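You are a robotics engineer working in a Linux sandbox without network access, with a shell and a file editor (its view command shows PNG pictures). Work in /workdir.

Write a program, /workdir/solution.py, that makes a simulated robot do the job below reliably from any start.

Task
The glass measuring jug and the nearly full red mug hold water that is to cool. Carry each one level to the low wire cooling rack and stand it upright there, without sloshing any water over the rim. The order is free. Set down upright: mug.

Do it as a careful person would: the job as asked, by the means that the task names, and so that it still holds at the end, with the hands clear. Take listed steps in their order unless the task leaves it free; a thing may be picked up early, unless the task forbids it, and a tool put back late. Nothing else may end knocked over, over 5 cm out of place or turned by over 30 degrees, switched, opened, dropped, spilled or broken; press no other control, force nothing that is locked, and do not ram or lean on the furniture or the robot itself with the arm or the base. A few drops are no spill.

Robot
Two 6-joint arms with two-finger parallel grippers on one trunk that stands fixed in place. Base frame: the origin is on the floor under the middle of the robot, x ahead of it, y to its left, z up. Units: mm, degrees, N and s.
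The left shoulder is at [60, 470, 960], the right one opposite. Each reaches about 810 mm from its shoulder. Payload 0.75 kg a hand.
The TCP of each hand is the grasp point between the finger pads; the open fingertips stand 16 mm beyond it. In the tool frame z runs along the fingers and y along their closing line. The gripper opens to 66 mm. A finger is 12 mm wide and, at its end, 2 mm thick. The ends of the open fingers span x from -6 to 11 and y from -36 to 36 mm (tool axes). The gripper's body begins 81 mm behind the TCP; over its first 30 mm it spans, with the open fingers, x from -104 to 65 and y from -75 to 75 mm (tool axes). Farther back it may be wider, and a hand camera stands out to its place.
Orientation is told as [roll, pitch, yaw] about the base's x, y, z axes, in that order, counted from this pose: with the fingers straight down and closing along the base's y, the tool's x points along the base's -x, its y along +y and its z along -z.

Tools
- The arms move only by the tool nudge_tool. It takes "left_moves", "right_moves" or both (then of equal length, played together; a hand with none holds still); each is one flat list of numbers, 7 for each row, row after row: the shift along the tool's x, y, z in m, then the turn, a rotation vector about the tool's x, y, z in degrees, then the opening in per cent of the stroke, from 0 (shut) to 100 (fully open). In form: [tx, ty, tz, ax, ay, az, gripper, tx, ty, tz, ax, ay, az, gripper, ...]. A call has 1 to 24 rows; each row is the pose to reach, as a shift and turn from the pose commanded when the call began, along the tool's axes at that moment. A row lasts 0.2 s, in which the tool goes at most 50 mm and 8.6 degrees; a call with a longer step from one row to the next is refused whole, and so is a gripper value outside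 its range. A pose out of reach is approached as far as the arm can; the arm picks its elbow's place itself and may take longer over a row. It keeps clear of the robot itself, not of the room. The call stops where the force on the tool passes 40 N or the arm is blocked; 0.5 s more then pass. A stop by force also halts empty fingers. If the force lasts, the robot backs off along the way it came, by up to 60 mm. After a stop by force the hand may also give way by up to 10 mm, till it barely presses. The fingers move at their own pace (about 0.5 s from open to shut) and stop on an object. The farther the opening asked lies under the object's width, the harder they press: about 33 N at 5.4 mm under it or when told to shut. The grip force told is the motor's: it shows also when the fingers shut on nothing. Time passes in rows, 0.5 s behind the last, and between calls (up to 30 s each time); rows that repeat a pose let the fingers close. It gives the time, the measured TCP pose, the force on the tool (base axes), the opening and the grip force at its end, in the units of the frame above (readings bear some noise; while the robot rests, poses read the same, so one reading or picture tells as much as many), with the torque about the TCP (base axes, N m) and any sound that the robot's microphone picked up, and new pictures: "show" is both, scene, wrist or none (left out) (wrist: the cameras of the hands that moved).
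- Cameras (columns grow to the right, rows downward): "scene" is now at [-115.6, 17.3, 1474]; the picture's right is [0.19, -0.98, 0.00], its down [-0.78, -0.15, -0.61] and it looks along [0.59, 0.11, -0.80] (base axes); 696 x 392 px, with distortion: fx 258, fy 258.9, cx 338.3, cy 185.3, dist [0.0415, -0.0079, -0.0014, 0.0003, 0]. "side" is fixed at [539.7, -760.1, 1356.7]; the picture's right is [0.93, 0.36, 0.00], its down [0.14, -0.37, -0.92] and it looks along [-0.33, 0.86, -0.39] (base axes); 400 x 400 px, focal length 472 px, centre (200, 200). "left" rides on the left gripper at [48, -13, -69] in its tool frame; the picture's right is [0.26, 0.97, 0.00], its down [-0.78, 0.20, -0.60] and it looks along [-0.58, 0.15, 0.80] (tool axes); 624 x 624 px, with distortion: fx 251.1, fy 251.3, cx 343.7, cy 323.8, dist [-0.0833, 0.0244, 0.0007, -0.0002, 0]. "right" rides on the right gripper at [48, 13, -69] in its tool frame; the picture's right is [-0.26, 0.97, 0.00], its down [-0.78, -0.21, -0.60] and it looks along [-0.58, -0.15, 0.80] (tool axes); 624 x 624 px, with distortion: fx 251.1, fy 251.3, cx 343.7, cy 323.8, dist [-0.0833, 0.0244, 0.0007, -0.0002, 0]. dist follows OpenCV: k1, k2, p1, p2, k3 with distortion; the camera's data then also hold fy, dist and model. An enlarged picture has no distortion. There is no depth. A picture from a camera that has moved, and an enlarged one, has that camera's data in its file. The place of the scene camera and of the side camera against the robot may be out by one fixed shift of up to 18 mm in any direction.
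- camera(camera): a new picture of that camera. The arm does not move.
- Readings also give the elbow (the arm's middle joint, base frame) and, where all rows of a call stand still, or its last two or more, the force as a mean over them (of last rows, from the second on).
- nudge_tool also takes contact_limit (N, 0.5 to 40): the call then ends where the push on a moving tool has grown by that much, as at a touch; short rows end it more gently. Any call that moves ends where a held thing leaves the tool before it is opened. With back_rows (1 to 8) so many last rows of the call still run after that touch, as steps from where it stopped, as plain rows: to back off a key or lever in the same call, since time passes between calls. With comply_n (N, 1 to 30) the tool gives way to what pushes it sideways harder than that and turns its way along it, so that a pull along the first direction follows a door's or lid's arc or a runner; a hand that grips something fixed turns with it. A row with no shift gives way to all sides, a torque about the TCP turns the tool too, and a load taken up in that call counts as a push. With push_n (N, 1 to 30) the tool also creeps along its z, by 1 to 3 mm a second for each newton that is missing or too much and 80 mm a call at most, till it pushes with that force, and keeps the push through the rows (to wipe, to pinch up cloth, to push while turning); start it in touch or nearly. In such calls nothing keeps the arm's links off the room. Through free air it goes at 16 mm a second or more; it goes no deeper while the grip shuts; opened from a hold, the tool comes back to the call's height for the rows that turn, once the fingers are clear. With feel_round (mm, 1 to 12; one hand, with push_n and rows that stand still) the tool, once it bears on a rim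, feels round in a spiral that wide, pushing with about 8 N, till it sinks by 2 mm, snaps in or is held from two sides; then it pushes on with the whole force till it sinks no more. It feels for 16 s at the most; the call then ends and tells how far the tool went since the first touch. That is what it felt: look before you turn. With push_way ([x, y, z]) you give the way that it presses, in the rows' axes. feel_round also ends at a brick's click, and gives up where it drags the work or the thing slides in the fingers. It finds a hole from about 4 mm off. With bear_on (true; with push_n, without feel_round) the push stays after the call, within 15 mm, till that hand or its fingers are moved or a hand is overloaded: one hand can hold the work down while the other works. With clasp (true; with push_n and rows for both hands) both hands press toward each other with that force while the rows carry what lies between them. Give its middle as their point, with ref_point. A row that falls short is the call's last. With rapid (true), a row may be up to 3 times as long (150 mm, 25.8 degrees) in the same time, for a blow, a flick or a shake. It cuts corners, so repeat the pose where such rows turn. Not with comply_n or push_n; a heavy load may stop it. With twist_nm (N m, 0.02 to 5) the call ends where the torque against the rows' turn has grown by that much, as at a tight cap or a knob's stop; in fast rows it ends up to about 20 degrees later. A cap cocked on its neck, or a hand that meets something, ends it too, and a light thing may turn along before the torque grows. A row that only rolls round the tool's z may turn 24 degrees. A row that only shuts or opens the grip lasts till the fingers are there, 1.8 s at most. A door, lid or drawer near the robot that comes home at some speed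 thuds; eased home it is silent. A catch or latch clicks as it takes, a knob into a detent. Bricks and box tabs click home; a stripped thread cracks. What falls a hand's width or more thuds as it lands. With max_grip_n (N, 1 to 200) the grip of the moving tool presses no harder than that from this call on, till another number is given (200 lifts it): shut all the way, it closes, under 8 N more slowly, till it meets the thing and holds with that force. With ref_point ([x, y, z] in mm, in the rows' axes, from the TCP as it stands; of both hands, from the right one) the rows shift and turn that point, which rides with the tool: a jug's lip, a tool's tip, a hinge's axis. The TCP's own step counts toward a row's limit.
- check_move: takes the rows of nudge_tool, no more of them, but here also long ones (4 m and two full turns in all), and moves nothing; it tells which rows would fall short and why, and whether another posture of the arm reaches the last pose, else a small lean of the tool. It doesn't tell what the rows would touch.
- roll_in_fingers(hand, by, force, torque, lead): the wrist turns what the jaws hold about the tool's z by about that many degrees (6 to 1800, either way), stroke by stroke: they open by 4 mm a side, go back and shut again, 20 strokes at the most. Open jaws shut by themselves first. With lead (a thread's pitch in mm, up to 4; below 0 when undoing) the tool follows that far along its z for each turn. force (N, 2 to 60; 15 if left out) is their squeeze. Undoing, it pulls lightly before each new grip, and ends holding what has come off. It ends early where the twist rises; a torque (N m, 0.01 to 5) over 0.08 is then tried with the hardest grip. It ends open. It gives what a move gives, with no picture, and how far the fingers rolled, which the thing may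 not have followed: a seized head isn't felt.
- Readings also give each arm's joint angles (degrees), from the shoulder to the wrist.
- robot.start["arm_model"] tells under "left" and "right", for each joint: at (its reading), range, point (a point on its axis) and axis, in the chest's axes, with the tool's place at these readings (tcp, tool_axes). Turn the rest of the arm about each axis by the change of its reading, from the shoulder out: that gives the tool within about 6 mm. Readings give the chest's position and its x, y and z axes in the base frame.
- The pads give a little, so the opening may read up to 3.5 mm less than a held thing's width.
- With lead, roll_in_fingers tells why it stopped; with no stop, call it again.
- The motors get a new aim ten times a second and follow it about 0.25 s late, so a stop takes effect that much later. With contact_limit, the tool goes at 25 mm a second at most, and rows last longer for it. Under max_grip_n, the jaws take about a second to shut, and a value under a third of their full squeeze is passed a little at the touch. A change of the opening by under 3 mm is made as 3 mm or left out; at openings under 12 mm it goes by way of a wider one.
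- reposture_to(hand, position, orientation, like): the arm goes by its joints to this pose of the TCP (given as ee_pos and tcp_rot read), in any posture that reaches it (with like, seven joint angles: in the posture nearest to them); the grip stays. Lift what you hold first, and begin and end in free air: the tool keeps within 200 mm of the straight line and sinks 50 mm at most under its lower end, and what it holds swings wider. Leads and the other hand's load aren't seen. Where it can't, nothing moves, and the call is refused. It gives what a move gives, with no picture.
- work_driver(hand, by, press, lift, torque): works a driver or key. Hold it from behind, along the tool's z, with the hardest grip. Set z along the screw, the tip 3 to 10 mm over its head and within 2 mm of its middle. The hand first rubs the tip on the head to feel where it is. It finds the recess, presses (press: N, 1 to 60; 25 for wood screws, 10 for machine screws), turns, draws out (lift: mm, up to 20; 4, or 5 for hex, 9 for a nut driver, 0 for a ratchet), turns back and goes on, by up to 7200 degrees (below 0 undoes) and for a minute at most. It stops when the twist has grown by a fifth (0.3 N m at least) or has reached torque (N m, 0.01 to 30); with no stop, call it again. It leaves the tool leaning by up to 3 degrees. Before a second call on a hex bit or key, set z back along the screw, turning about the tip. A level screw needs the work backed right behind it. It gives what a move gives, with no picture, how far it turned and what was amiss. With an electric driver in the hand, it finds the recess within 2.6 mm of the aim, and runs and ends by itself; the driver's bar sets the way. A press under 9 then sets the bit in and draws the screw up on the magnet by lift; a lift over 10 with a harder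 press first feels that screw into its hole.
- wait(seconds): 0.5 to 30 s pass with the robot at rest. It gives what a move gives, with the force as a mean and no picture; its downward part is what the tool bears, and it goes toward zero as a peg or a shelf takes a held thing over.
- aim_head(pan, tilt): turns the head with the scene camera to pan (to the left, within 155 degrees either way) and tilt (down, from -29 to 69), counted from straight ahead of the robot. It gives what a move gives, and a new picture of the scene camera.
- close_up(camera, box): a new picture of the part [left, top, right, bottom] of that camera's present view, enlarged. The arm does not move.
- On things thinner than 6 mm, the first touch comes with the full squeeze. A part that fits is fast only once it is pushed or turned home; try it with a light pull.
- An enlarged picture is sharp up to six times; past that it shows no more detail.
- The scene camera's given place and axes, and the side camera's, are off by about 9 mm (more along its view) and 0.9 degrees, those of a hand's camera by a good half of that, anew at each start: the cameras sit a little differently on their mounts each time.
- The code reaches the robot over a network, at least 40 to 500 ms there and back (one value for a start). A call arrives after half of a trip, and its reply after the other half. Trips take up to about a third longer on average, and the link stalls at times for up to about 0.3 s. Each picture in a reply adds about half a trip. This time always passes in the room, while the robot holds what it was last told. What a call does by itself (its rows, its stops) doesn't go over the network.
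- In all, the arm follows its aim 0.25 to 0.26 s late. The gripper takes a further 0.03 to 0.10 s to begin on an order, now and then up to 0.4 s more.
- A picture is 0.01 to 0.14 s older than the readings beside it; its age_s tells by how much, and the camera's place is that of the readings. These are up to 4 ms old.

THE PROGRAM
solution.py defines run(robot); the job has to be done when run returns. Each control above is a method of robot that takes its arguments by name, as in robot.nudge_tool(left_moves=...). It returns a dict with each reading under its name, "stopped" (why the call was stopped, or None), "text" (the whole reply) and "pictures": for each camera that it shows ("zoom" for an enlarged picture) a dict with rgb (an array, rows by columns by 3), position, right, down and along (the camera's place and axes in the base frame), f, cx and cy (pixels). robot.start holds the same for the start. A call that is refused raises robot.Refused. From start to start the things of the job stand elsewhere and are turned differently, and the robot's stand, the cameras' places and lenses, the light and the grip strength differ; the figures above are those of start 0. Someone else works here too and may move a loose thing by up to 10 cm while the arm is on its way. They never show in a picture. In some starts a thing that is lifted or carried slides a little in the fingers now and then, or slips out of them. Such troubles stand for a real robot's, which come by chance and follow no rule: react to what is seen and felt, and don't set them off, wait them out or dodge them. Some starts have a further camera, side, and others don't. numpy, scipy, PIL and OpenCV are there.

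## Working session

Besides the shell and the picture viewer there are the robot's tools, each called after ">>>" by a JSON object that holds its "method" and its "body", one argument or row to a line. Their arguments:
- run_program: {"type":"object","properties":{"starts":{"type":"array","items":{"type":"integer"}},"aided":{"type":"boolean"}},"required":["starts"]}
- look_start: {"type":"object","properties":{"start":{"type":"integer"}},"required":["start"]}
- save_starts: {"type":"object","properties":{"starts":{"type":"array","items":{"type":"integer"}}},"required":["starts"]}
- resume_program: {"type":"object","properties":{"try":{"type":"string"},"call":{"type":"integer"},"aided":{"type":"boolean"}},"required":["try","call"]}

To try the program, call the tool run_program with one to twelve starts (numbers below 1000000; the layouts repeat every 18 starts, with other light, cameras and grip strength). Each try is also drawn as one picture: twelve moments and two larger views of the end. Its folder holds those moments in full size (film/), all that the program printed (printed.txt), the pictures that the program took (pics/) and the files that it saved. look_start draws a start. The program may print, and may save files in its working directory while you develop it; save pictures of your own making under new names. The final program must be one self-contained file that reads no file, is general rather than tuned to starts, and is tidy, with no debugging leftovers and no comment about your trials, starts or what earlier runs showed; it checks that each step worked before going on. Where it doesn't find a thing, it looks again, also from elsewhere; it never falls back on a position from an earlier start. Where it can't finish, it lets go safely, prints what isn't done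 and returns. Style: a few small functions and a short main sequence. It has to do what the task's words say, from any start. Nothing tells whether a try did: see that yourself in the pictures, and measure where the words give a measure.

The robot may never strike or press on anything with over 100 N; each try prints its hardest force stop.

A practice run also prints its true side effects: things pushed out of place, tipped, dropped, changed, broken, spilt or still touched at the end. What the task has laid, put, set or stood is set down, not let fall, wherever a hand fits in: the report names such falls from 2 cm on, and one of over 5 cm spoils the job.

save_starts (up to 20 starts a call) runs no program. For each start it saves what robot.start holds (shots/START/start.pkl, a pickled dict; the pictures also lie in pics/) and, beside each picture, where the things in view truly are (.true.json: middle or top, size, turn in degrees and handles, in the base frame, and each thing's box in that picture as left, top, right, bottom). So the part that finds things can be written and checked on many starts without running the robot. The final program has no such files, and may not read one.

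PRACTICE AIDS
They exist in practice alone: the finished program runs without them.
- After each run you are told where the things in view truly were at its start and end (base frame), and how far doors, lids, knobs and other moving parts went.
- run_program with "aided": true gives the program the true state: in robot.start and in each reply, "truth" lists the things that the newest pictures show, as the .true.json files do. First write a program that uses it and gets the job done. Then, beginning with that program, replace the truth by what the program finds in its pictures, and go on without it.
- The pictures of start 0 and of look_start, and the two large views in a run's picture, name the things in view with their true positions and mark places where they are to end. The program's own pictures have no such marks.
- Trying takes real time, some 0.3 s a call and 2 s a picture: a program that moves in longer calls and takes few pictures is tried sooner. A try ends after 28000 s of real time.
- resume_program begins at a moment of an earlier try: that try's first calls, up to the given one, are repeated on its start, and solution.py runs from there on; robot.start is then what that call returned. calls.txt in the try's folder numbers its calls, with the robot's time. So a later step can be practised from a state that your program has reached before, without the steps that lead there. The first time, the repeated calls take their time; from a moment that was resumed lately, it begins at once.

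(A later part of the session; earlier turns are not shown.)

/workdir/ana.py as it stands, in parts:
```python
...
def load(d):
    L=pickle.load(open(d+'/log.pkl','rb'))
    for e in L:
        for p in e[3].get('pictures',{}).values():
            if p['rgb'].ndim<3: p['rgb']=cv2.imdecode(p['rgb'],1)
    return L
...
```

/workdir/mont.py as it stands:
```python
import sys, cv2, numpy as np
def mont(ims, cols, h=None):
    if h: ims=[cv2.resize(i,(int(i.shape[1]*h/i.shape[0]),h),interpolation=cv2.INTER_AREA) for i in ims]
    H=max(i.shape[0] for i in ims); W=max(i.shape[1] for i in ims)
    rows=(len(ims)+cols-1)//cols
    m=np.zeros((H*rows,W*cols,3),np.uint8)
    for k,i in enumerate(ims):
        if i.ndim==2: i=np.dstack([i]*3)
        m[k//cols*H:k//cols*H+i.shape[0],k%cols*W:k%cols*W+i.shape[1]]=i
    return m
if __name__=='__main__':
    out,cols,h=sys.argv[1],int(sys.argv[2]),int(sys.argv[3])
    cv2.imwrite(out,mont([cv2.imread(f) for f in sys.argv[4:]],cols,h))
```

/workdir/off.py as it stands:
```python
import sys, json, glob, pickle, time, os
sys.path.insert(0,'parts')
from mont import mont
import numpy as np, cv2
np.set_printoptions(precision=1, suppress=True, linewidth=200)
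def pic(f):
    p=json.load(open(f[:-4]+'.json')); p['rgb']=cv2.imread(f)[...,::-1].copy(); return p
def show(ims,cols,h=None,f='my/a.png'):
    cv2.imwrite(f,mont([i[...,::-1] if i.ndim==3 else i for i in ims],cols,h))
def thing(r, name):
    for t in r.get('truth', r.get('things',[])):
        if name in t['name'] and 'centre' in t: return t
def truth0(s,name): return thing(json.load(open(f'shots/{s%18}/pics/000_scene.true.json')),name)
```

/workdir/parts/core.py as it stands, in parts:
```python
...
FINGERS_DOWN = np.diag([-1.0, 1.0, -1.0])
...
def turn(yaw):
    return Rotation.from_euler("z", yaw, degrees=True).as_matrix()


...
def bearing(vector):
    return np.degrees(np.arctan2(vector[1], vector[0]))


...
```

```bash
cd /workdir && cat > lag.py <<'EOF'
from off import *
from core import *
def ik(p,R,sh):
    w=p-200*R[:,2]-sh; d=np.linalg.norm(w); el=np.degrees(np.arcsin(w[2]/d)); h=np.degrees(np.arccos(min(1,d/606)))
    az=bearing(w); z=R[:,2]@turn(az)
    pitch=np.degrees(np.arctan2(z[2],z[0]))
    return np.array([az, el+h, -2*h, pitch-(el-h), np.degrees(np.arcsin(z[1]))])
def track(d,side):
    L=pickle.load(open(d+'/log.pkl','rb')); s=int(d.split('start')[1])
    st0=pickle.load(open(f'shots/{s}/start.pkl','rb')); sh=np.array([60,470 if side=='left' else -470,960.])
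    rd=lambda r:(np.array(r[side+'_ee_pos']),Rotation.from_euler('xyz',r[side+'_tcp_rot'],degrees=True).as_matrix()@FINGERS_DOWN)
    p,R=rd(st0)
    for i,(n,st,kw,r) in enumerate(L):
        if n!='nudge_tool' or side+'_moves' not in kw: continue
        row=np.array(kw[side+'_moves'][-7:]); p=p+R@row[:3]*1000; R=R@Rotation.from_rotvec(row[3:6],degrees=True).as_matrix()
        if r['stopped'] or 'out of reach' in r['text']: p,R=rd(r)
        yield i+1,st,ik(p,R,sh),ik(*rd(r),sh),rd(r)[0][2]-p[2],r
if __name__=='__main__':
  for a in sys.argv[1:]:
    d,side=a.split(':'); last=None; print(a); k=0
    for i,st,qa,qr,dz,r in track('runs/'+d,side):
        if last is not None and ('pinch' in st or 'carry' in st or 'set_down' in st) and k<20:
            k+=1; print(i,st[-2][:6],'daim',qa-last[0],'moved',qr-last[1],'lag',qr-qa,round(dz,1))
        last=qa,qr
EOF
python3 lag.py 012_start10:right 012_start8:left 012_start7:right
```

```text
012_start10:right
108 settle daim [  2.5  13.5 -21.2  15.5  -6.8] moved [  2.6  13.5 -20.7  15.2  -6.8] lag [-0.6 -1.8  0.6 -0.6  1. ] -9.0
110 settle daim [ 0.1  0.1 -6.4  6.2  0.1] moved [ 0.3  0.5 -6.7  6.4 -0.2] lag [-0.5 -1.4  0.3 -0.4  0.6] -8.0
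112 settle daim [-0.3 -0.9 -1.3  1.9  0.3] moved [-0.2  0.  -1.7  2.1  0.3] lag [-0.4 -0.5 -0.1 -0.2  0.6] -3.6
113 settle daim [-0.1 -0.9  0.4 -0.2 -0. ] moved [-0.1  0.  -0.1  0.1  0.1] lag [-0.3  0.4 -0.6  0.1  0.7] 0.7
114 settle daim [-0.  -0.9  0.5 -0.3 -0.1] moved [-0.1 -0.8  0.6 -0.4  0. ] lag [-0.4  0.5 -0.5  0.   0.8] 1.9
115 settle daim [ 0.1 -0.1 -0.1  0.1 -0.1] moved [ 0.  -0.1 -0.1  0.1 -0.2] lag [-0.5  0.6 -0.5 -0.   0.8] 2.2
116 pinch daim [0. 0. 0. 0. 0.] moved [ 0.1 -0.2  0.1  0.   0.1] lag [-0.4  0.4 -0.4 -0.   0.9] 1.4
119 carry daim [ 0.   0.2  1.9 -2.2  0. ] moved [-0.  -0.2  1.2 -1.7  0.2] lag [-0.5 -0.  -1.2  0.5  1. ] -5.7
121 carry daim [ 0.   0.4  0.8 -0.5 -0.2] moved [ 0.  -0.   1.2 -1.1 -0.2] lag [-0.5 -0.4 -0.8 -0.1  1. ] -6.9
123 carry daim [ 7.2  1.6 -1.9  1.9 -0.5] moved [ 7.2  0.1 -1.4  1.8 -0.8] lag [-0.5 -1.9 -0.3 -0.2  0.8] -15.2
126 carry daim [-0.5  0.3  1.8 -2.7  1.1] moved [ 0.   2.2  2.1 -2.5  0.3] lag [0. 0. 0. 0. 0.] 0.0
144 settle daim [  9.    6.5 -10.1  10.1 -14.7] moved [  9.    6.7 -10.4  10.4 -14.8] lag [-0.2 -1.3  0.4 -0.3  0. ] -7.3
146 settle daim [ 0.2  0.2 -6.7  6.3  0.3] moved [ 0.4  0.4 -7.1  6.5  0.4] lag [ 0.1 -1.1  0.1 -0.   0. ] -7.3
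148 settle daim [-0.3 -0.9 -1.   1.7  0. ] moved [-0.3  0.  -0.8  1.5 -0. ] lag [ 0.1 -0.2  0.3 -0.2 -0. ] 0.4
149 settle daim [-0.  -0.9 -0.2  0.1  0. ] moved [-0.1 -0.1 -0.2  0.4  0.1] lag [0.  0.7 0.3 0.  0.1] 6.7
150 settle daim [ 0.1 -0.9  0.  -0.2 -0.1] moved [-0.  -0.6 -0.4 -0.  -0. ] lag [-0.1  0.9 -0.1  0.2  0.1] 6.4
151 pinch daim [0. 0. 0. 0. 0.] moved [ 0.  -0.5  0.1 -0.3 -0.1] lag [-0.   0.4  0.  -0.1  0.1] 3.2
154 carry daim [-0.   0.6  4.9 -5.5  0. ] moved [-0.1 -0.1  3.8 -5.1  0. ] lag [-0.1 -0.2 -1.   0.3  0.1] -7.4
156 carry daim [ 0.  -0.3  1.  -0.4  0.1] moved [ 0.2 -0.   2.  -0.7 -0. ] lag [0. 0. 0. 0. 0.] 0.0
174 settle daim [  8.    8.2 -10.3   9.3 -14.1] moved [  8.1   8.2 -10.1   9.1 -14. ] lag [-0.1 -1.3  0.6 -0.5  0. ] -6.2
012_start8:left
16 settle daim [ -9.9  19.9 -25.7  22.1  16. ] moved [-10.   20.2 -25.9  21.9  15.8] lag [-0.  -1.6  0.2 -0.3  0.3] -10.5
18 settle daim [ 0.7 -1.2 -3.6  4.6 -0.1] moved [ 0.2  0.1 -3.8  4.8  0.2] lag [-0.5 -0.3  0.  -0.1  0.7] -2.5
19 settle daim [ 0.4 -1.4  0.4 -0.2 -0.4] moved [ 0.5 -0.6 -0.   0.1 -0.3] lag [-0.4  0.5 -0.3  0.2  0.8] 1.3
21 settle daim [-0.2 -1.6 -4.6  5.4 -0. ] moved [-0.  -1.7 -4.2  5.2  0.1] lag [-0.3  0.4  0.1 -0.   0.9] 2.9
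22 settle daim [-0.1  0.1 -0.5  0.3 -0.2] moved [ 0.  -0.2 -0.  -0.  -0.3] lag [-0.1  0.   0.5 -0.3  0.8] 2.6
23 pinch daim [0. 0. 0. 0. 0.] moved [-0.1 -0.  -0.3  0.2  0.2] lag [-0.2  0.   0.2 -0.1  0.9] 0.6
26 carry daim [-0.   0.4  1.8 -2.2  0. ] moved [-0.  -0.2  0.6 -1.9  0.2] lag [-0.2 -0.6 -1.   0.2  1.1] -10.0
28 carry daim [ 0.   0.5  1.3 -0.3 -0.2] moved [-0.  -0.   1.3 -0.6 -0.2] lag [-0.3 -1.1 -1.  -0.2  1. ] -13.9
30 carry daim [ 0.   0.6 -0.   0.3  0.1] moved [ 0.   0.   0.1  0.2 -0. ] lag [-0.2 -1.6 -0.9 -0.3  0.9] -17.0
32 carry daim [-0.   0.6 -0.2  0.1  0.1] moved [ 0.   0.   0.   0.1 -0. ] lag [-0.2 -2.1 -0.7 -0.4  0.8] -19.8
34 carry daim [-4.   3.  -3.3  1.2  0.7] moved [-3.8  2.4 -2.8  1.3  0.7] lag [-0.  -2.8 -0.2 -0.4  0.8] -21.0
37 carry daim [-0.1  0.9  2.5 -3.4 -0.2] moved [-0.4  0.9  1.4 -2.7  0.2] lag [-0.2 -2.8 -1.3  0.3  1.2] -27.1
39 carry daim [ 0.2  0.1  0.9 -0.6 -0.4] moved [ 0.   0.   1.4 -1.  -0.1] lag [-0.4 -2.9 -0.9 -0.1  1.4] -25.8
41 carry daim [-41.    4.7  -6.1   5.1   8.3] moved [-40.7   6.8  -6.4   4.8   7.6] lag [-0.1 -0.8 -1.3 -0.4  0.7] -13.1
42 carry daim [-1.2 -0.4  0.4 -0.   0.3] moved [-1.5 -0.5  0.4 -0.   0.4] lag [-0.4 -0.9 -1.2 -0.4  0.8] -13.5
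45 set_do daim [ 0.  -0.1 -1.6  1.7  0. ] moved [ 0.  -0.1 -0.5  1.2  0. ] lag [-0.3 -0.8 -0.1 -0.9  0.8] -7.0
46 set_do daim [-0.  -0.  -0.5 -0.2 -0. ] moved [ 0.  -0.1 -0.9  0.3 -0.1] lag [-0.3 -0.9 -0.6 -0.4  0.8] -9.4
47 set_do daim [-0.1 -0.1 -0.5  0.6  0. ] moved [-0.1 -0.  -0.5  0.6  0. ] lag [-0.3 -0.8 -0.5 -0.4  0.8] -8.9
48 set_do daim [ 0.  -0.1 -0.4  0.4  0. ] moved [ 0.   0.  -0.4  0.5 -0.1] lag [-0.3 -0.7 -0.5 -0.3  0.7] -8.2
49 set_do daim [-0.  -0.2 -0.4  0.4  0.1] moved [-0.  -0.1 -0.2  0.1  0.2] lag [-0.3 -0.7 -0.4 -0.6  0.7] -7.4
012_start7:right
45 settle daim [  7.5   6.9 -14.8  11.3 -13. ] moved [  7.7   6.6 -14.3  11.5 -13.2] lag [-0.5 -1.8  0.6 -0.3  0.8] -10.3
47 settle daim [-0.5  0.3 -5.6  5.2  0.4] moved [-0.3  0.4 -5.2  4.8  0.3] lag [-0.3 -1.8  0.9 -0.6  0.7] -7.7
49 settle daim [-0.1 -0.3 -2.2  2.4  0.1] moved [ 0.   0.1 -2.5  2.7  0. ] lag [-0.2 -1.3  0.6 -0.3  0.6] -6.4
50 settle daim [-0.1 -0.5  0.4 -0.3  0.1] moved [ 0.  -0.  -0.1  0.   0. ] lag [-0.1 -0.8  0.1  0.   0.5] -5.4
51 settle daim [-0.1 -0.5  0.5 -0.3  0.1] moved [-0.1  0.  -0.1 -0.3  0.4] lag [-0.1 -0.3 -0.5  0.   0.8] -4.3
52 settle daim [ 0.  -0.5  0.6 -0.  -0.3] moved [-0.2 -0.1  0.7 -0.2 -0.2] lag [-0.4  0.1 -0.4 -0.1  1. ] -0.7
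53 settle daim [ 0.3 -0.4 -0.1  0.1 -0.1] moved [ 0.2 -0.3  0.   0.  -0.3] lag [-0.5  0.2 -0.3 -0.2  0.8] 0.7
54 pinch daim [0. 0. 0. 0. 0.] moved [ 0.1 -0.   0.1  0.  -0. ] lag [-0.4  0.2 -0.2 -0.2  0.8] 0.8
57 carry daim [ 0.   0.2  2.  -2.2  0. ] moved [ 0.  -0.3  1.3 -1.9 -0.1] lag [-0.4 -0.3 -0.8  0.1  0.7] -6.1
59 carry daim [-0.   0.4  0.7 -0.3  0. ] moved [ 0.1 -0.   0.7 -0.5 -0.1] lag [-0.3 -0.7 -0.8 -0.1  0.6] -9.6
61 carry daim [-0.1  0.5 -0.   0.2  0.1] moved [-0.  -0.1  0.3  0.1  0.2] lag [-0.3 -1.3 -0.6 -0.3  0.6] -12.1
63 carry daim [ 8.1  4.3 -5.3  2.3 -0.8] moved [ 7.9  2.8 -4.   1.7 -0.5] lag [-0.5 -2.8  0.7 -0.9  0.9] -15.6
66 carry daim [ 0.   1.6  1.9 -2.6  0. ] moved [ 0.   1.9  0.4 -1.9 -0.2] lag [-0.5 -2.5 -0.8 -0.2  0.7] -21.7
68 carry daim [-0.  -0.2  1.3 -0.6  0.2] moved [-0.1  0.1  1.1 -0.3 -0.1] lag [-0.5 -2.2 -1.   0.2  0.4] -21.0
70 carry daim [32.5 -1.6  2.1  1.9 -4.3] moved [32.9  0.4  2.5  1.5 -4.3] lag [-0.2 -0.2 -0.6 -0.2  0.3] -4.7
73 set_do daim [ 0.   0.  -1.7  1.7 -0. ] moved [ 0.1 -0.1 -0.7  1.2 -0.2] lag [-0.1 -0.3  0.5 -0.7  0.2] -0.0
74 set_do daim [-0.1  0.1 -0.7  0.2  0.2] moved [-0.1 -0.1 -0.9  0.5  0.2] lag [-0.1 -0.5  0.3 -0.4  0.2] -2.1
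75 set_do daim [ 0.   0.2 -0.8  0.6 -0. ] moved [ 0.   0.  -1.   0.6 -0.1] lag [-0.  -0.6  0.  -0.4  0.1] -4.7
76 set_do daim [-0.   0.1 -0.7  1.   0.1] moved [-0.   0.1 -0.6  0.8  0.2] lag [-0.1 -0.7  0.2 -0.6  0.2] -4.2
77 set_do daim [ 0.   0.  -0.6  0.7 -0.1] moved [ 0.  -0.1 -0.4  0.5 -0. ] lag [-0.1 -0.8  0.4 -0.7  0.2] -3.9
```

```bash
cd /workdir && cat parts/core.py
```

```text
"""Carry the glass measuring jug and the red mug level to the cooling rack and stand them on it.

Each vessel is pinched by its wall, from above and clear of the water. Units are mm and degrees.
A pose is [x, y, z, yaw, roll, lean]; a vessel's "foot" is the middle of its underside.
"""
from typing import NamedTuple

import cv2
import numpy as np
from scipy.spatial.transform import Rotation

COUNTER = 910.0
AREA_X, AREA_Y = (200, 840), (-750, 840)    # the part of the counter that is searched
RACK_HEIGHT = 18.0
RACK_HALF = np.array([200.0, 130.0])
RACK_CORNERS = np.c_[RACK_HALF * [[-1, -1], [1, -1], [1, 1], [-1, 1], [-1, -1]], [RACK_HEIGHT] * 5]
RACK_SAFE = np.array([105.0, 45.0])         # half size of the part well inside the rack's feet
WIRE_PITCH = 12.5
CLEARANCE = 12.0                            # under a carried vessel
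MAX_TRIES = 3
WRIST_TO_TCP = 200.0
EASY_STRETCH = 550.0                        # shoulder to wrist, with the elbow still well bent
# Weights of log red, green and blue. Granite and grey are alike in ORANGE, the jug's print and grey in YELLOW.
BRIGHT, RED, ORANGE, YELLOW = (0.2, 0.3, 0.5), (1, -0.75, -0.25), (1, -1.7, 0.7), (-0.5, 1.85, -1.35)
UP = np.array([0.0, 0.0, 1.0])
FINGERS_DOWN = np.diag([-1.0, 1.0, -1.0])
# A fingertip's outline as the hand camera sees it, in tool axes, y counted from its pad.
FINGER_OUTLINE = np.array([[-12.3, 2.6, -20], [-1, 0, 16], [8.8, 0, 16], [8.8, 1.8, 16], [14.6, 11.3, -10]])


class Trouble(Exception):
    """A step did not work out."""


# ---------------------------------------------------------------- geometry

def turn(yaw):
    return Rotation.from_euler("z", yaw, degrees=True).as_matrix()


def way(yaw):
    angle = np.radians(yaw)
    return np.stack([np.cos(angle), np.sin(angle), 0 * angle], -1)


def bearing(vector):
    return np.degrees(np.arctan2(vector[1], vector[0]))


def wrap(angle):
    return (angle + 180) % 360 - 180


def axes(pose):
    return Rotation.from_euler("ZXY", pose[3:], degrees=True).as_matrix() @ FINGERS_DOWN


def with_axes(pose, tool):
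    """That pose with these tool axes, its angles changed as little as can be."""
    angles = Rotation.from_matrix(tool @ FINGERS_DOWN).as_euler("ZXY", degrees=True)
    return pose + np.r_[0, 0, 0, wrap(angles - pose[3:])]


def raised(pose, by):
    return pose + [0, 0, by, 0, 0, 0]


def polyline(corners, counts):
    return np.concatenate([np.linspace(a, b, n, endpoint=False) for a, b, n in zip(corners, corners[1:], counts)])


def arc(radius, height, first=0, last=360):
    return way(np.arange(first, last, 3.0)) * radius + UP * height


# ---------------------------------------------------------------- the things

class Vessel(NamedTuple):
    name: str
    height: float
    foot_radius: float
    circle: np.ndarray      # pale inside, redder outside: the mug's rim, the jug's water line
    marks: np.ndarray       # painted points that tell the turn, with the handle on the x axis
    wall_radius: float      # where the fingers pinch
    wall_slant: float       # the wall's taper plus what the pads give under the load
    depth: float            # of the fingertips under the rim


JUG_SCALES = np.concatenate([arc(46.6 + 0.138 * h, h, first, last) for first, last, heights in (
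    (253, 327, (23, 37, 50, 62, 74)), (282, 297, (87,)), (103, 167, (25, 42, 57, 71)), (116, 142, (88,)))
    for h in heights])
MUG_GLAZE = np.concatenate([arc(37, h) for h in range(5, 95, 3)] + [
    arc(43 + r * np.cos(a), 53 + r * np.sin(a), -3, 4) for r in (28, 33) for a in np.arange(-1.5, 1.5, 0.1)])
JUG = Vessel("jug", 111, 47, arc(47.8, 35.3), JUG_SCALES, 57.5, 11, 38)
MUG = Vessel("mug", 95, 39, arc(37.5, 94.0), MUG_GLAZE, 37.0, 3, 17)
VESSELS = (JUG, MUG)


class Spot(NamedTuple):
    """Where a thing stands and how it is turned."""
    foot: np.ndarray
    yaw: float


def outside_rack(rack, point):
    """The distance of a point from the rack's edge, negative over the rack."""
    beyond = np.abs((point - rack.foot) @ turn(rack.yaw))[:2] - RACK_HALF
    return np.linalg.norm(np.maximum(beyond, 0)) + min(beyond.max(), 0)


def stands_on(rack, vessel, spot):
    return bool(rack and spot) and outside_rack(rack, spot.foot) < -vessel.foot_radius - 8


# ---------------------------------------------------------------- pictures

def sample(image, pixels):
    flat = np.float32(pixels).reshape(-1, pixels.shape[-2], 2)
    return cv2.remap(image, flat, None, cv2.INTER_LINEAR).reshape(pixels.shape[:-1] + image.shape[2:])


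def blur(image, sigma):
    return cv2.GaussianBlur(np.float32(image), (0, 0), sigma)


class View:
    """A picture with the camera that took it."""

    def __init__(self, pic):
        self.rgb = pic["rgb"]
        self.place = np.array(pic["position"], float)
        self.axes = np.column_stack([pic["right"], pic["down"], pic["along"]])
        self.lens = np.array([[pic["f"], 0, pic["cx"]], [0, pic.get("fy", pic["f"]), pic["cy"]], [0, 0, 1.0]])
        self.dist = np.array(pic.get("dist", np.zeros(5)), float)

    def project(self, points):
        seen = (points - self.place) @ self.axes
        x, y = np.moveaxis(seen[..., :2] / np.maximum(seen[..., 2:], 1), -1, 0)
        k1, k2, p1, p2, k3 = self.dist
        r2 = np.minimum(x * x + y * y, 3)
        gain = 1 + r2 * (k1 + r2 * (k2 + r2 * k3)) + 2 * (p1 * y + p2 * x)
        return np.stack([x * gain + p2 * r2, y * gain + p1 * r2], -1) @ self.lens[:2, :2] + self.lens[:2, 2]

    def on_level(self, pixels, z):
        flat = cv2.undistortPoints(np.float64(pixels).reshape(-1, 1, 2), self.lens, self.dist)[:, 0]
        rays = np.c_[flat, np.ones(len(flat))] @ self.axes.T
        return self.place + rays * (z - self.place[2]) / rays[:, 2:]

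    def tint(self, weights):
        return np.log(np.float32(self.rgb) + 8) @ np.float32(weights)


# ---------------------------------------------------------------- finding things from afar

def survey(robot, camera, whole, span=AREA_Y, pieces=3):
    """Close-ups of the counter, joined and flattened into one view of 1 mm a pixel."""
    x, y = np.mgrid[AREA_X[1]:AREA_X[0]:-1.0, span[1]:span[0]:-1.0]
    top, strips = COUNTER + RACK_HEIGHT, []
    for ground in np.array_split(np.dstack([x, y, np.full_like(x, top)]), pieces, axis=1):
        pixels = np.clip(whole.project(ground[::10, ::10]).reshape(-1, 2), 0, whole.rgb.shape[1::-1])
        close = whole
        if np.ptp(pixels, axis=0).min() > 30:
            box = [int(edge) for edge in (*pixels.min(0), *pixels.max(0))]
            close = View(robot.close_up(camera=camera, box=box)["pictures"]["zoom"])
        strips.append(sample(close.rgb, close.project(ground)))
    return View({"rgb": np.hstack(strips), "position": whole.place, "right": [0, -1, 0], "down": [-1, 0, 0],
                 "along": -UP, "f": whole.place[2] - top, "cx": span[1] - whole.place[1],
                 "cy": AREA_X[1] - whole.place[0]})


def wire_strength(flat):
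    """How strongly each pixel shows the rack's evenly spaced wires, and the yaw across them."""
    fine = np.clip(flat.tint(BRIGHT) - blur(flat.tint(BRIGHT), 5), -0.4, 0.4)
    power = np.abs(np.fft.rfft2(fine, (2048, 2048)))
    waves = np.concatenate([way(np.arange(0, 180, 0.25))[:, :2] / (scale * WIRE_PITCH)
                            for scale in np.arange(0.93, 1.07, 0.004)])
    wave = waves[np.prod([power[tuple(np.int32(np.rint(2048 * k * waves.T)))] for k in (1, 2)], 0).argmax()]
    phase = 2 * np.pi * np.tensordot(wave, np.indices(fine.shape), 1)
    wires = sum(k * np.hypot(blur(fine * np.cos(k * phase), 12), blur(fine * np.sin(k * phase), 12)) for k in (1, 2))
    return wires / np.median(wires[wires > 0.001]), bearing(wave)


def find_rack(flat, before):
    """The rectangle that the wires fill. The spot seen before is kept unless another fits clearly better."""
    wires, yaw = wire_strength(flat)
    corners = RACK_CORNERS @ turn(yaw).T
    shape = cv2.fillConvexPoly(np.zeros((481, 481)), np.int32(240.5 - corners[:, 1::-1]), 1)
    filled = cv2.filter2D(np.clip(wires - 1.3, 0, 1), -1, shape / shape.sum(), borderType=cv2.BORDER_CONSTANT)
    _, share, _, middle = cv2.minMaxLoc(filled)
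    enough = sample(filled, flat.project(before.foot + [UP * RACK_HEIGHT]))[0] + 0.07 if before else 0.8
    if share < max(enough, 0.6):
        return before
    near = flat.on_level(middle, COUNTER + RACK_HEIGHT)[0] - UP * RACK_HEIGHT
    foot, _ = fit_outline(flat, -wires / 4, polyline(corners, (20, 13, 20, 13))[None], near, (30, 30, 0))
    return Spot(np.r_[foot[:2], COUNTER], yaw)


def paint_mask(view, vessel):
    """Where the picture has the mug's red glaze or the jug's thin orange strokes."""
    orange = blur(view.tint(ORANGE), 1.2)
    glaze = np.clip(5 * (orange - 0.45), 0, 1)
    if vessel is MUG:
        return blur(glaze, 2)
    near_mug = cv2.dilate(cv2.erode(glaze, np.ones((25, 25))), np.ones((181, 181)))
    strokes = cv2.morphologyEx(orange, cv2.MORPH_TOPHAT, np.ones((35, 35)))
    lit = blur(view.rgb[..., 0], 1.2) > 0.6 * np.percentile(view.rgb[..., 0], 85)
    return blur(np.clip(7 * (strokes - 0.1), 0, 1) * lit * (1 - near_mug), 2)


def match_vessel(flat, paint, vessel, pixel, floor):
    """The spot near a pixel where the vessel's paint and its pale inside match best, and their likeness."""
    foot = flat.on_level(pixel, floor + 50)[0] - UP * 50
    corner = np.subtract(pixel, 130)

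    def likeness(image, expected):
        window = cv2.getRectSubPix(image, (421, 421), pixel)
        return cv2.matchTemplate(window, blur(expected, 2), cv2.TM_CCOEFF_NORMED)

    inside = cv2.fillConvexPoly(np.zeros((261, 261)), np.int32(flat.project(foot + vessel.circle) - corner), 1)
    water = likeness(-blur(flat.tint(YELLOW), 3), inside) if vessel is JUG else 0
    matches = []
    for yaw in range(0, 360, 8):
        painted = np.zeros_like(inside)
        column, row = np.int32(flat.project(foot + vessel.marks @ turn(yaw).T) - corner).clip(0, 260).T
        painted[row, column] = 1
        painted = cv2.dilate(painted, np.ones((5, 5))) * (1 - inside if vessel is MUG else 1)
        _, score, _, shift = cv2.minMaxLoc(likeness(paint, painted) + water / 2)
        matches.append((score, yaw, shift))
    score, yaw, shift = max(matches)
    return Spot(flat.on_level(np.add(pixel, shift) - 80, floor + 50)[0] - UP * 50, yaw), score


def find_vessel(flat, vessel, rack):
    """Match the upright vessel wherever much of its paint is seen; None if it is not there."""
    paint = paint_mask(flat, vessel)
    amount = blur(paint, 25)
    for _ in range(5):
        _, most, _, pixel = cv2.minMaxLoc(amount)
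        cv2.circle(amount, pixel, 60, 0, -1)
        on_rack = bool(rack) and outside_rack(rack, flat.on_level(pixel, COUNTER + 60)[0]) < 0
        spot, likeness = match_vessel(flat, paint, vessel, pixel, COUNTER + on_rack * RACK_HEIGHT)
        if most > 0.02 and likeness > (0.6 if vessel is JUG else 0.88):
            return spot
    return None


def viewpoints(robot, arms):
    """The head's view of the counter, then other views for what that does not show."""
    for pan in (2, 22, -18):
        yield "scene", survey(robot, "scene", View(robot.aim_head(pan=pan, tilt=46)["pictures"]["scene"]))
    for arm in arms:
        attempt(Arm.move, arm, np.array([270, 0.6 * arm.shoulder[1], COUNTER + 270, 0, 0, 0]))
        flat = survey(robot, arm.side, arm.look())
        attempt(Arm.park, arm)
        yield arm.side, flat


def find_things(robot, arms, rack, left_at):
    """The rack's spot and the vessels' spots by name. One that is not seen counts as where the hand left it."""
    spots = dict.fromkeys(left_at)
    for camera, flat in viewpoints(robot, arms):
        if camera == "scene" or not rack:
            rack = find_rack(flat, rack)
        for vessel in VESSELS:
            spots[vessel.name] = spots[vessel.name] or find_vessel(flat, vessel, rack) or left_at[vessel.name]
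        if rack and all(spots.values()):
            break
    return rack, spots


# ---------------------------------------------------------------- measuring with the hand camera

def best_on_grid(score, middle, half, step):
    ticks = [np.arange(-h, h + 1e-6, step) for h, _ in np.broadcast(half, middle)]
    grid = middle + np.stack(np.meshgrid(*ticks), -1).reshape(-1, len(middle))
    scores = np.concatenate([score(grid[i:i + 1000]) for i in range(0, len(grid), 1000)])
    return grid[scores.argmax()], scores.max()


def fit_outline(view, image, outlines, shift, reach):
    """Shift outlines in space till the image rises across them; gives the shift and the contrast (0 to 1)."""
    for half, step, width in ((reach, 2, 2.5), (3, 0.6, 1.5), (0.8, 0.2, 1)):
        smooth = blur(image, 0.7 * width)

        def contrast(shifts):
            line = view.project(outlines + shifts[:, None, None])
            across = np.gradient(line, axis=-2)[..., ::-1] * [-1, 1]
            across *= width / (np.linalg.norm(across, axis=-1, keepdims=True) + 1e-9)
            return np.tanh(sample(smooth, line + across) - sample(smooth, line - across)).mean((1, 2))

        shift, score = best_on_grid(contrast, shift, half, step)
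    return shift, score


def find_foot(view, vessel, near, reach):
    """The vessel's foot from its circle in a view from above, or None if it is not within reach of that place."""
    gain = 25 if vessel is JUG else 6
    foot, contrast = fit_outline(view, gain * view.tint(RED), vessel.circle[None], near, reach)
    return foot if contrast > 0.45 else None


def find_yaw(view, vessel, foot):
    """The vessel's turn in a view from above: that at which the most of its marks fall on paint."""
    paint = paint_mask(view, vessel)
    return max(range(0, 360, 4), key=lambda yaw: sample(paint, view.project(foot + vessel.marks @ turn(yaw).T)).sum())


def find_up(first, second):
    """The true vertical in the second view, from how the counter's grain shifts between two views."""
    sift = cv2.SIFT_create(contrastThreshold=0.02)
    (marks_a, looks_a), (marks_b, looks_b) = (sift.detectAndCompute(v.rgb, None) for v in (first, second))
    pairs = [m for m, rival in cv2.BFMatcher().knnMatch(looks_a, looks_b, k=2) if m.distance < 0.8 * rival.distance]
    a = first.on_level([marks_a[m.queryIdx].pt for m in pairs], COUNTER)
    b = second.on_level([marks_b[m.trainIdx].pt for m in pairs], COUNTER)
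    grain = (np.linalg.norm(a - b, axis=1) < 25) & (np.linalg.norm((b - second.place)[:, :2], axis=1) < 300)
    if grain.sum() < 60:
        raise Trouble("the hand camera sees too little of the counter")
    a, b = a[grain] - first.place, b[grain] - second.place
    plane, _ = cv2.findHomography(b[:, :2] / b[:, 2:], a[:, :2] / a[:, 2:], cv2.RANSAC, 0.002)
    return max((n.ravel() for n in cv2.decomposeHomographyMat(plane, np.eye(3))[3]), key=lambda n: n[2])


# ---------------------------------------------------------------- the arms

class Arm:
    """One arm with its hand camera. Moves are counted from the readings, which takes out the joints' sag."""

    def __init__(self, robot, side):
        self.robot, self.side, self.reply = robot, side, robot.start
        self.shoulder = np.add(robot.start["chest position"], robot.start["arm_model"][side]["point"][1])
        self.skew = np.eye(3)       # the hand's true tilt against its reading; it goes round with the arm
        self.mount = np.zeros(3)    # the camera's true place against the one that is told, in tool axes
        self.aim, self.opening = np.zeros(6), 100
        self.aim = self.reading()

    def read(self, what):
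        return np.array(self.reply[f"{self.side}_{what}"])

    def reading(self):
        tool = Rotation.from_euler("xyz", self.read("tcp_rot"), degrees=True).as_matrix() @ FINGERS_DOWN
        return with_axes(np.r_[self.read("ee_pos"), self.aim[3:]], tool)

    def heading(self, point):
        return bearing(point[:3] - self.shoulder)

    def skew_at(self, pose):
        return turn(self.heading(pose)) @ self.skew @ turn(-self.heading(pose))

    def pose(self):
        reading = self.reading()
        return with_axes(reading, self.skew_at(reading) @ axes(reading))

    def as_read(self, pose):
        return with_axes(pose, self.skew_at(pose).T @ axes(pose))

    def stretch(self, pose):
        return np.linalg.norm(pose[:3] - WRIST_TO_TCP * axes(pose)[:, 2] @ self.skew_at(pose) - self.shoulder)

    def holds(self):
        return self.opening == 0 and self.read("finger_gap") > 1.5

    def play(self, aims, openings):
        for i in range(0, len(aims), 24):
            to_tool = axes(self.aim).T
            rows = [[*to_tool @ (aim - self.aim)[:3] / 1000,
                     *Rotation.from_matrix(to_tool @ axes(aim)).as_rotvec(degrees=True), opening]
                    for aim, opening in zip(aims[i:i + 24], openings[i:i + 24])]
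            self.reply = self.robot.nudge_tool(**{f"{self.side}_moves": np.ravel(rows).tolist()})
            self.aim, self.opening = aims[i + len(rows) - 1], rows[-1][-1]
            if self.reply["stopped"] or "out of reach" in self.reply["text"]:
                self.aim = self.reading()
                raise Trouble(self.reply["stopped"] or f"the {self.side} hand fell short")

    def move(self, goal, speed=120):
        """Go straight to a pose, easing in and out."""
        change = self.as_read(goal) - self.reading()
        seconds = max(np.linalg.norm(change[:3]), 4.5 * np.linalg.norm(change[3:])) / speed
        ease = (1 - np.cos(np.linspace(0, np.pi, int(seconds / 0.2) + 3)[1:])) / 2
        self.play(self.aim + np.outer(ease, change), [self.opening] * len(ease))

    def settle(self, goal, within, speed=25):
        for _ in range(5):
            if np.abs(goal - self.pose()).max() > within:
                self.move(goal, speed)

    def fingers(self, *openings):
        self.play([self.aim] * len(openings), openings)

    def park(self):
        """Go up, then aside, out of the head's view of the counter."""
        if self.pose()[2] < COUNTER + 180:
            rising = self.pose()
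            rising[:3] -= 30 * way(self.heading(rising))
            self.move(raised(rising, COUNTER + 200 - rising[2]))
        self.opening = 100
        self.settle(np.array([300, 1.15 * self.shoulder[1], COUNTER + 265, 0, 0, -5]), 25, 120)

    def look(self):
        view = View(self.robot.camera(camera=self.side)["pictures"][self.side])
        pose, told = self.pose(), axes(self.reading())
        view.place = pose[:3] + axes(pose) @ (told.T @ (view.place - pose[:3]) + self.mount)
        view.axes = axes(pose) @ told.T @ view.axes
        return view

    def calibrate(self, views):
        """Find the camera's true place from the fingertips in these views, and the true tilt from the last two."""
        pose, tool = self.pose(), axes(self.pose())
        edge = polyline(FINGER_OUTLINE, (24, 8, 2, 24)) + [0, self.read("finger_gap") / 2, 0]
        tips = pose[:3] + np.array([edge * [1, -1, 1], edge[::-1]]) @ tool.T
        brightness = 3 * np.mean([view.tint(BRIGHT) for view in views], axis=0)
        shift, contrast = fit_outline(views[-1], brightness, tips, np.zeros(3), 22)
        tilt = Rotation.align_vectors([UP], [find_up(*views[-2:]) @ turn(self.heading(pose))])[0]
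        if contrast < 0.4 or tilt.magnitude() > np.radians(15):
            raise Trouble(f"the {self.side} hand camera could not be calibrated")
        self.mount = self.mount - tool.T @ shift
        self.skew = tilt.as_matrix() @ self.skew


# ---------------------------------------------------------------- planning

class Grip(NamedTuple):
    vessel: Vessel
    side: int       # 1 if the vessel lies toward the tool's +y, else -1
    lean: float

    def pose(self, foot, yaw):
        """The hand's pose when it pinches the wall of the vessel standing at that foot."""
        height = self.vessel.height - self.vessel.depth + 16 * np.cos(np.radians(self.lean - 4))
        tcp = foot + turn(yaw) @ [3, -self.side * self.vessel.wall_radius, height]
        return np.r_[tcp, yaw, self.side * self.vessel.wall_slant, self.lean]

    def yaws(self, arm, foot):
        """The hand's yaws that take the wall on the shoulder's side, with the camera over the vessel."""
        return arm.heading(foot) - self.side * np.arange(80, 161, 5)

    def easiest_yaw(self, arm, foot):
        return min(self.yaws(arm, foot), key=lambda yaw: arm.stretch(self.pose(foot, yaw)))


def choose_goal(arm, rack, other):
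    """The safe place on the rack nearest to the shoulder that leaves room for the other vessel's handle."""
    def cost(foot):
        crowding = max(0, 200 - np.linalg.norm((foot - other.foot)[:2])) if other else 0
        return np.linalg.norm(foot - arm.shoulder) + 10 * crowding

    steps = np.linspace(-1, 1, 11)
    return min((rack.foot + turn(rack.yaw) @ [*RACK_SAFE * (a, b), RACK_HEIGHT] for a in steps for b in steps), key=cost)


def choose_grip(arm, vessel, spot, goal):
    """A grip and its yaw: away from handle and spout, and leaning no more than the reach demands."""
    options = []
    for grip in (Grip(vessel, side, lean) for side in (1, -1) for lean in range(8, 41, 4)):
        last_yaw = grip.easiest_yaw(arm, goal)
        last_stretch = arm.stretch(raised(grip.pose(goal, last_yaw), 30))
        for yaw in grip.yaws(arm, spot.foot):
            stretch = max(last_stretch, arm.stretch(raised(grip.pose(spot.foot, yaw), 40)))
            toward_handle = abs(wrap(2 * (yaw - spot.yaw))) / 2
            cost = 5 * max(0, stretch - EASY_STRETCH) + 2 * max(0, toward_handle - 20) + grip.lean
            options.append((cost + 0.05 * abs(yaw - last_yaw), yaw, grip))
    _, yaw, grip = min(options, key=lambda option: option[0])
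    return grip, yaw


# ---------------------------------------------------------------- the steps

def sight(view, vessel, near, reach):
    foot = find_foot(view, vessel, near, reach)
    if foot is None:
        raise Trouble(f"the {vessel.name} is not where it was seen")
    return foot


def look_down(arm, grip, foot, yaw, back, height):
    """The view with the hand camera about over the vessel. The wrist swings round only without lean."""
    place = foot + turn(yaw) @ [back, -10 * grip.side, grip.vessel.height + height]
    if abs(yaw - arm.pose()[3]) > 150:
        arm.move(np.r_[place, arm.heading(place), 0, -5])
    arm.move(np.r_[place, yaw, 0, 22])
    return arm.look()


def inspect(arm, vessel, spot, goal):
    """Look at the vessel from above, choose the grip and calibrate the hand in the posture for it."""
    parked = arm.look()
    grip, yaw = choose_grip(arm, vessel, spot, goal)
    view = look_down(arm, grip, spot.foot, yaw, 40, 135)
    foot = sight(view, vessel, spot.foot, (80, 80, 16))
    grip, yaw = choose_grip(arm, vessel, Spot(foot, find_yaw(view, vessel, foot)), goal)
    arm.calibrate([parked, look_down(arm, grip, foot, yaw, 70, 115), look_down(arm, grip, foot, yaw, 15, 60)])
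    return grip, sight(arm.look(), vessel, foot, (50, 50, 30)), yaw


def pinch(arm, grip, foot, yaw):
    """Come down astride the wall by sight and close gently; gives the vessel's foot."""
    for height in (grip.vessel.depth + 20, grip.vessel.depth - 6):
        arm.settle(raised(grip.pose(foot, yaw), height), 6, 50)
        foot = sight(arm.look(), grip.vessel, foot, 12)
    arm.settle(grip.pose(foot, yaw), 1.2)
    if np.abs(arm.pose() - grip.pose(foot, yaw)).max() > 5:
        raise Trouble(f"the fingers did not get astride the {grip.vessel.name}'s wall")
    arm.fingers(45, 40, 35, 30, 25, 20, 15, 10, 0, 0)
    if not 2 < arm.read("finger_gap") < 9:
        raise Trouble(f"the fingers did not close on the {grip.vessel.name}'s wall")
    held = find_foot(arm.look(), grip.vessel, foot, 8)
    return foot if held is None else held


def check_hold(arm, vessel, foot):
    """Make sure that the vessel still hangs in the fingers with its foot at that place."""
    if not arm.holds():
        raise Trouble(f"the {vessel.name} left the fingers")
    seen = find_foot(arm.look(), vessel, foot - 10 * UP, (12, 12, 16))
    if seen is not None and seen[2] < foot[2] - vessel.depth / 4:
        raise Trouble(f"the {vessel.name} slid {foot[2] - seen[2]:.0f} mm in the fingers")


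def track_rack(robot, head, rack):
    return find_rack(survey(robot, "scene", head, round(rack.foot[1]) + np.array([-400, 400]), 1), rack)


def carry(arm, head, grip, foot, yaw, rack, other):
    """Bring the vessel level and low to the rack's edge, then up and over it, watching it and the rack."""
    counter = foot[2] - (RACK_HEIGHT if outside_rack(rack, foot) < 0 else 0)
    seat = arm.pose() - grip.pose(foot, yaw)
    travelled = True
    for _ in range(40):
        rack = track_rack(arm.robot, head, rack) if travelled else rack
        goal = choose_goal(arm, rack, other)
        left = np.linalg.norm((goal - foot)[:2])
        if left < 1:
            return
        room = outside_rack(rack, foot) - grip.vessel.foot_radius - 35
        foot[2] = goal[2] = counter + CLEARANCE + (RACK_HEIGHT if room < 15 else 0)
        travelled = arm.pose()[2] > (grip.pose(foot, yaw) + seat)[2] - 3
        if travelled:
            share = 1 if room < 15 else min(room, 80) / left
            foot, yaw = foot + share * (goal - foot), yaw + share * (grip.easiest_yaw(arm, goal) - yaw)
        arm.move(grip.pose(foot, yaw) + seat, 50 if travelled else 25)
        check_hold(arm, grip.vessel, foot + (arm.pose() - grip.pose(foot, yaw) - seat)[:3])
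    raise Trouble(f"the {grip.vessel.name} did not get to the rack")


def set_down(arm):
    """Lower in small steps till the vessel bears on what is under it and the hand no longer follows."""
    pose = arm.pose()
    heights = [pose[2]] * 3
    for step in [9] + [3] * 30:
        arm.move(raised(pose, heights[-1] - step - pose[2]), 15)
        heights.append(arm.pose()[2])
        stalled = heights[-3] - heights[-1] < 1.5
        if stalled and (heights[0] - heights[-1] > 4 or heights[-1] - arm.aim[2] > 14):
            return


def let_go(arm, vessel):
    """Stand the vessel down, open slowly and draw the fingers straight up; gives its spot if it is seen upright."""
    if arm.holds():
        set_down(arm)
        arm.fingers(15, 20, 25, 30, 40, 50)
    clear = COUNTER + RACK_HEIGHT + vessel.height + 32
    if arm.pose()[2] < clear:
        arm.settle(raised(arm.pose(), clear - arm.pose()[2]), 6, 40)
    view = arm.look()
    foot = find_foot(view, vessel, np.r_[arm.pose()[:2], COUNTER + 10], (70, 70, 20))
    return None if foot is None else Spot(foot, find_yaw(view, vessel, foot))


def transfer(arm, vessel, spot, rack, other):
    head = View(arm.robot.camera(camera="scene")["pictures"]["scene"])
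    grip, foot, yaw = inspect(arm, vessel, spot, choose_goal(arm, rack, other))
    carry(arm, head, grip, pinch(arm, grip, foot, yaw), yaw, rack, other)


def attempt(step, arm, *args):
    """What the step gives, or None after telling what went wrong in it."""
    try:
        return step(arm, *args)
    except (Trouble, arm.robot.Refused) as trouble:
        print(f"{step.__name__}: {trouble}")
        return None


def run(robot):
    arms, rack = [Arm(robot, "left"), Arm(robot, "right")], None
    left_at = {vessel.name: None for vessel in VESSELS}
    tries = dict.fromkeys(left_at, 0)
    while True:
        for arm in arms:
            attempt(Arm.park, arm)
        rack, spots = find_things(robot, arms, rack, left_at)
        waiting = [vessel for vessel in VESSELS if not stands_on(rack, vessel, spots[vessel.name])]
        vessel = next((vessel for vessel in waiting if spots[vessel.name] and tries[vessel.name] < MAX_TRIES), None)
        if not (vessel and rack):
            break
        tries[vessel.name] += 1
        spot = spots.pop(vessel.name)
        arm = min(arms, key=lambda arm: np.linalg.norm(spot.foot - arm.shoulder))
        attempt(transfer, arm, vessel, spot, rack, *spots.values())
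        left_at[vessel.name] = attempt(let_go, arm, vessel)
    for vessel in waiting:
        print(f"Not done: the {vessel.name} is not seen standing on the rack.")
```

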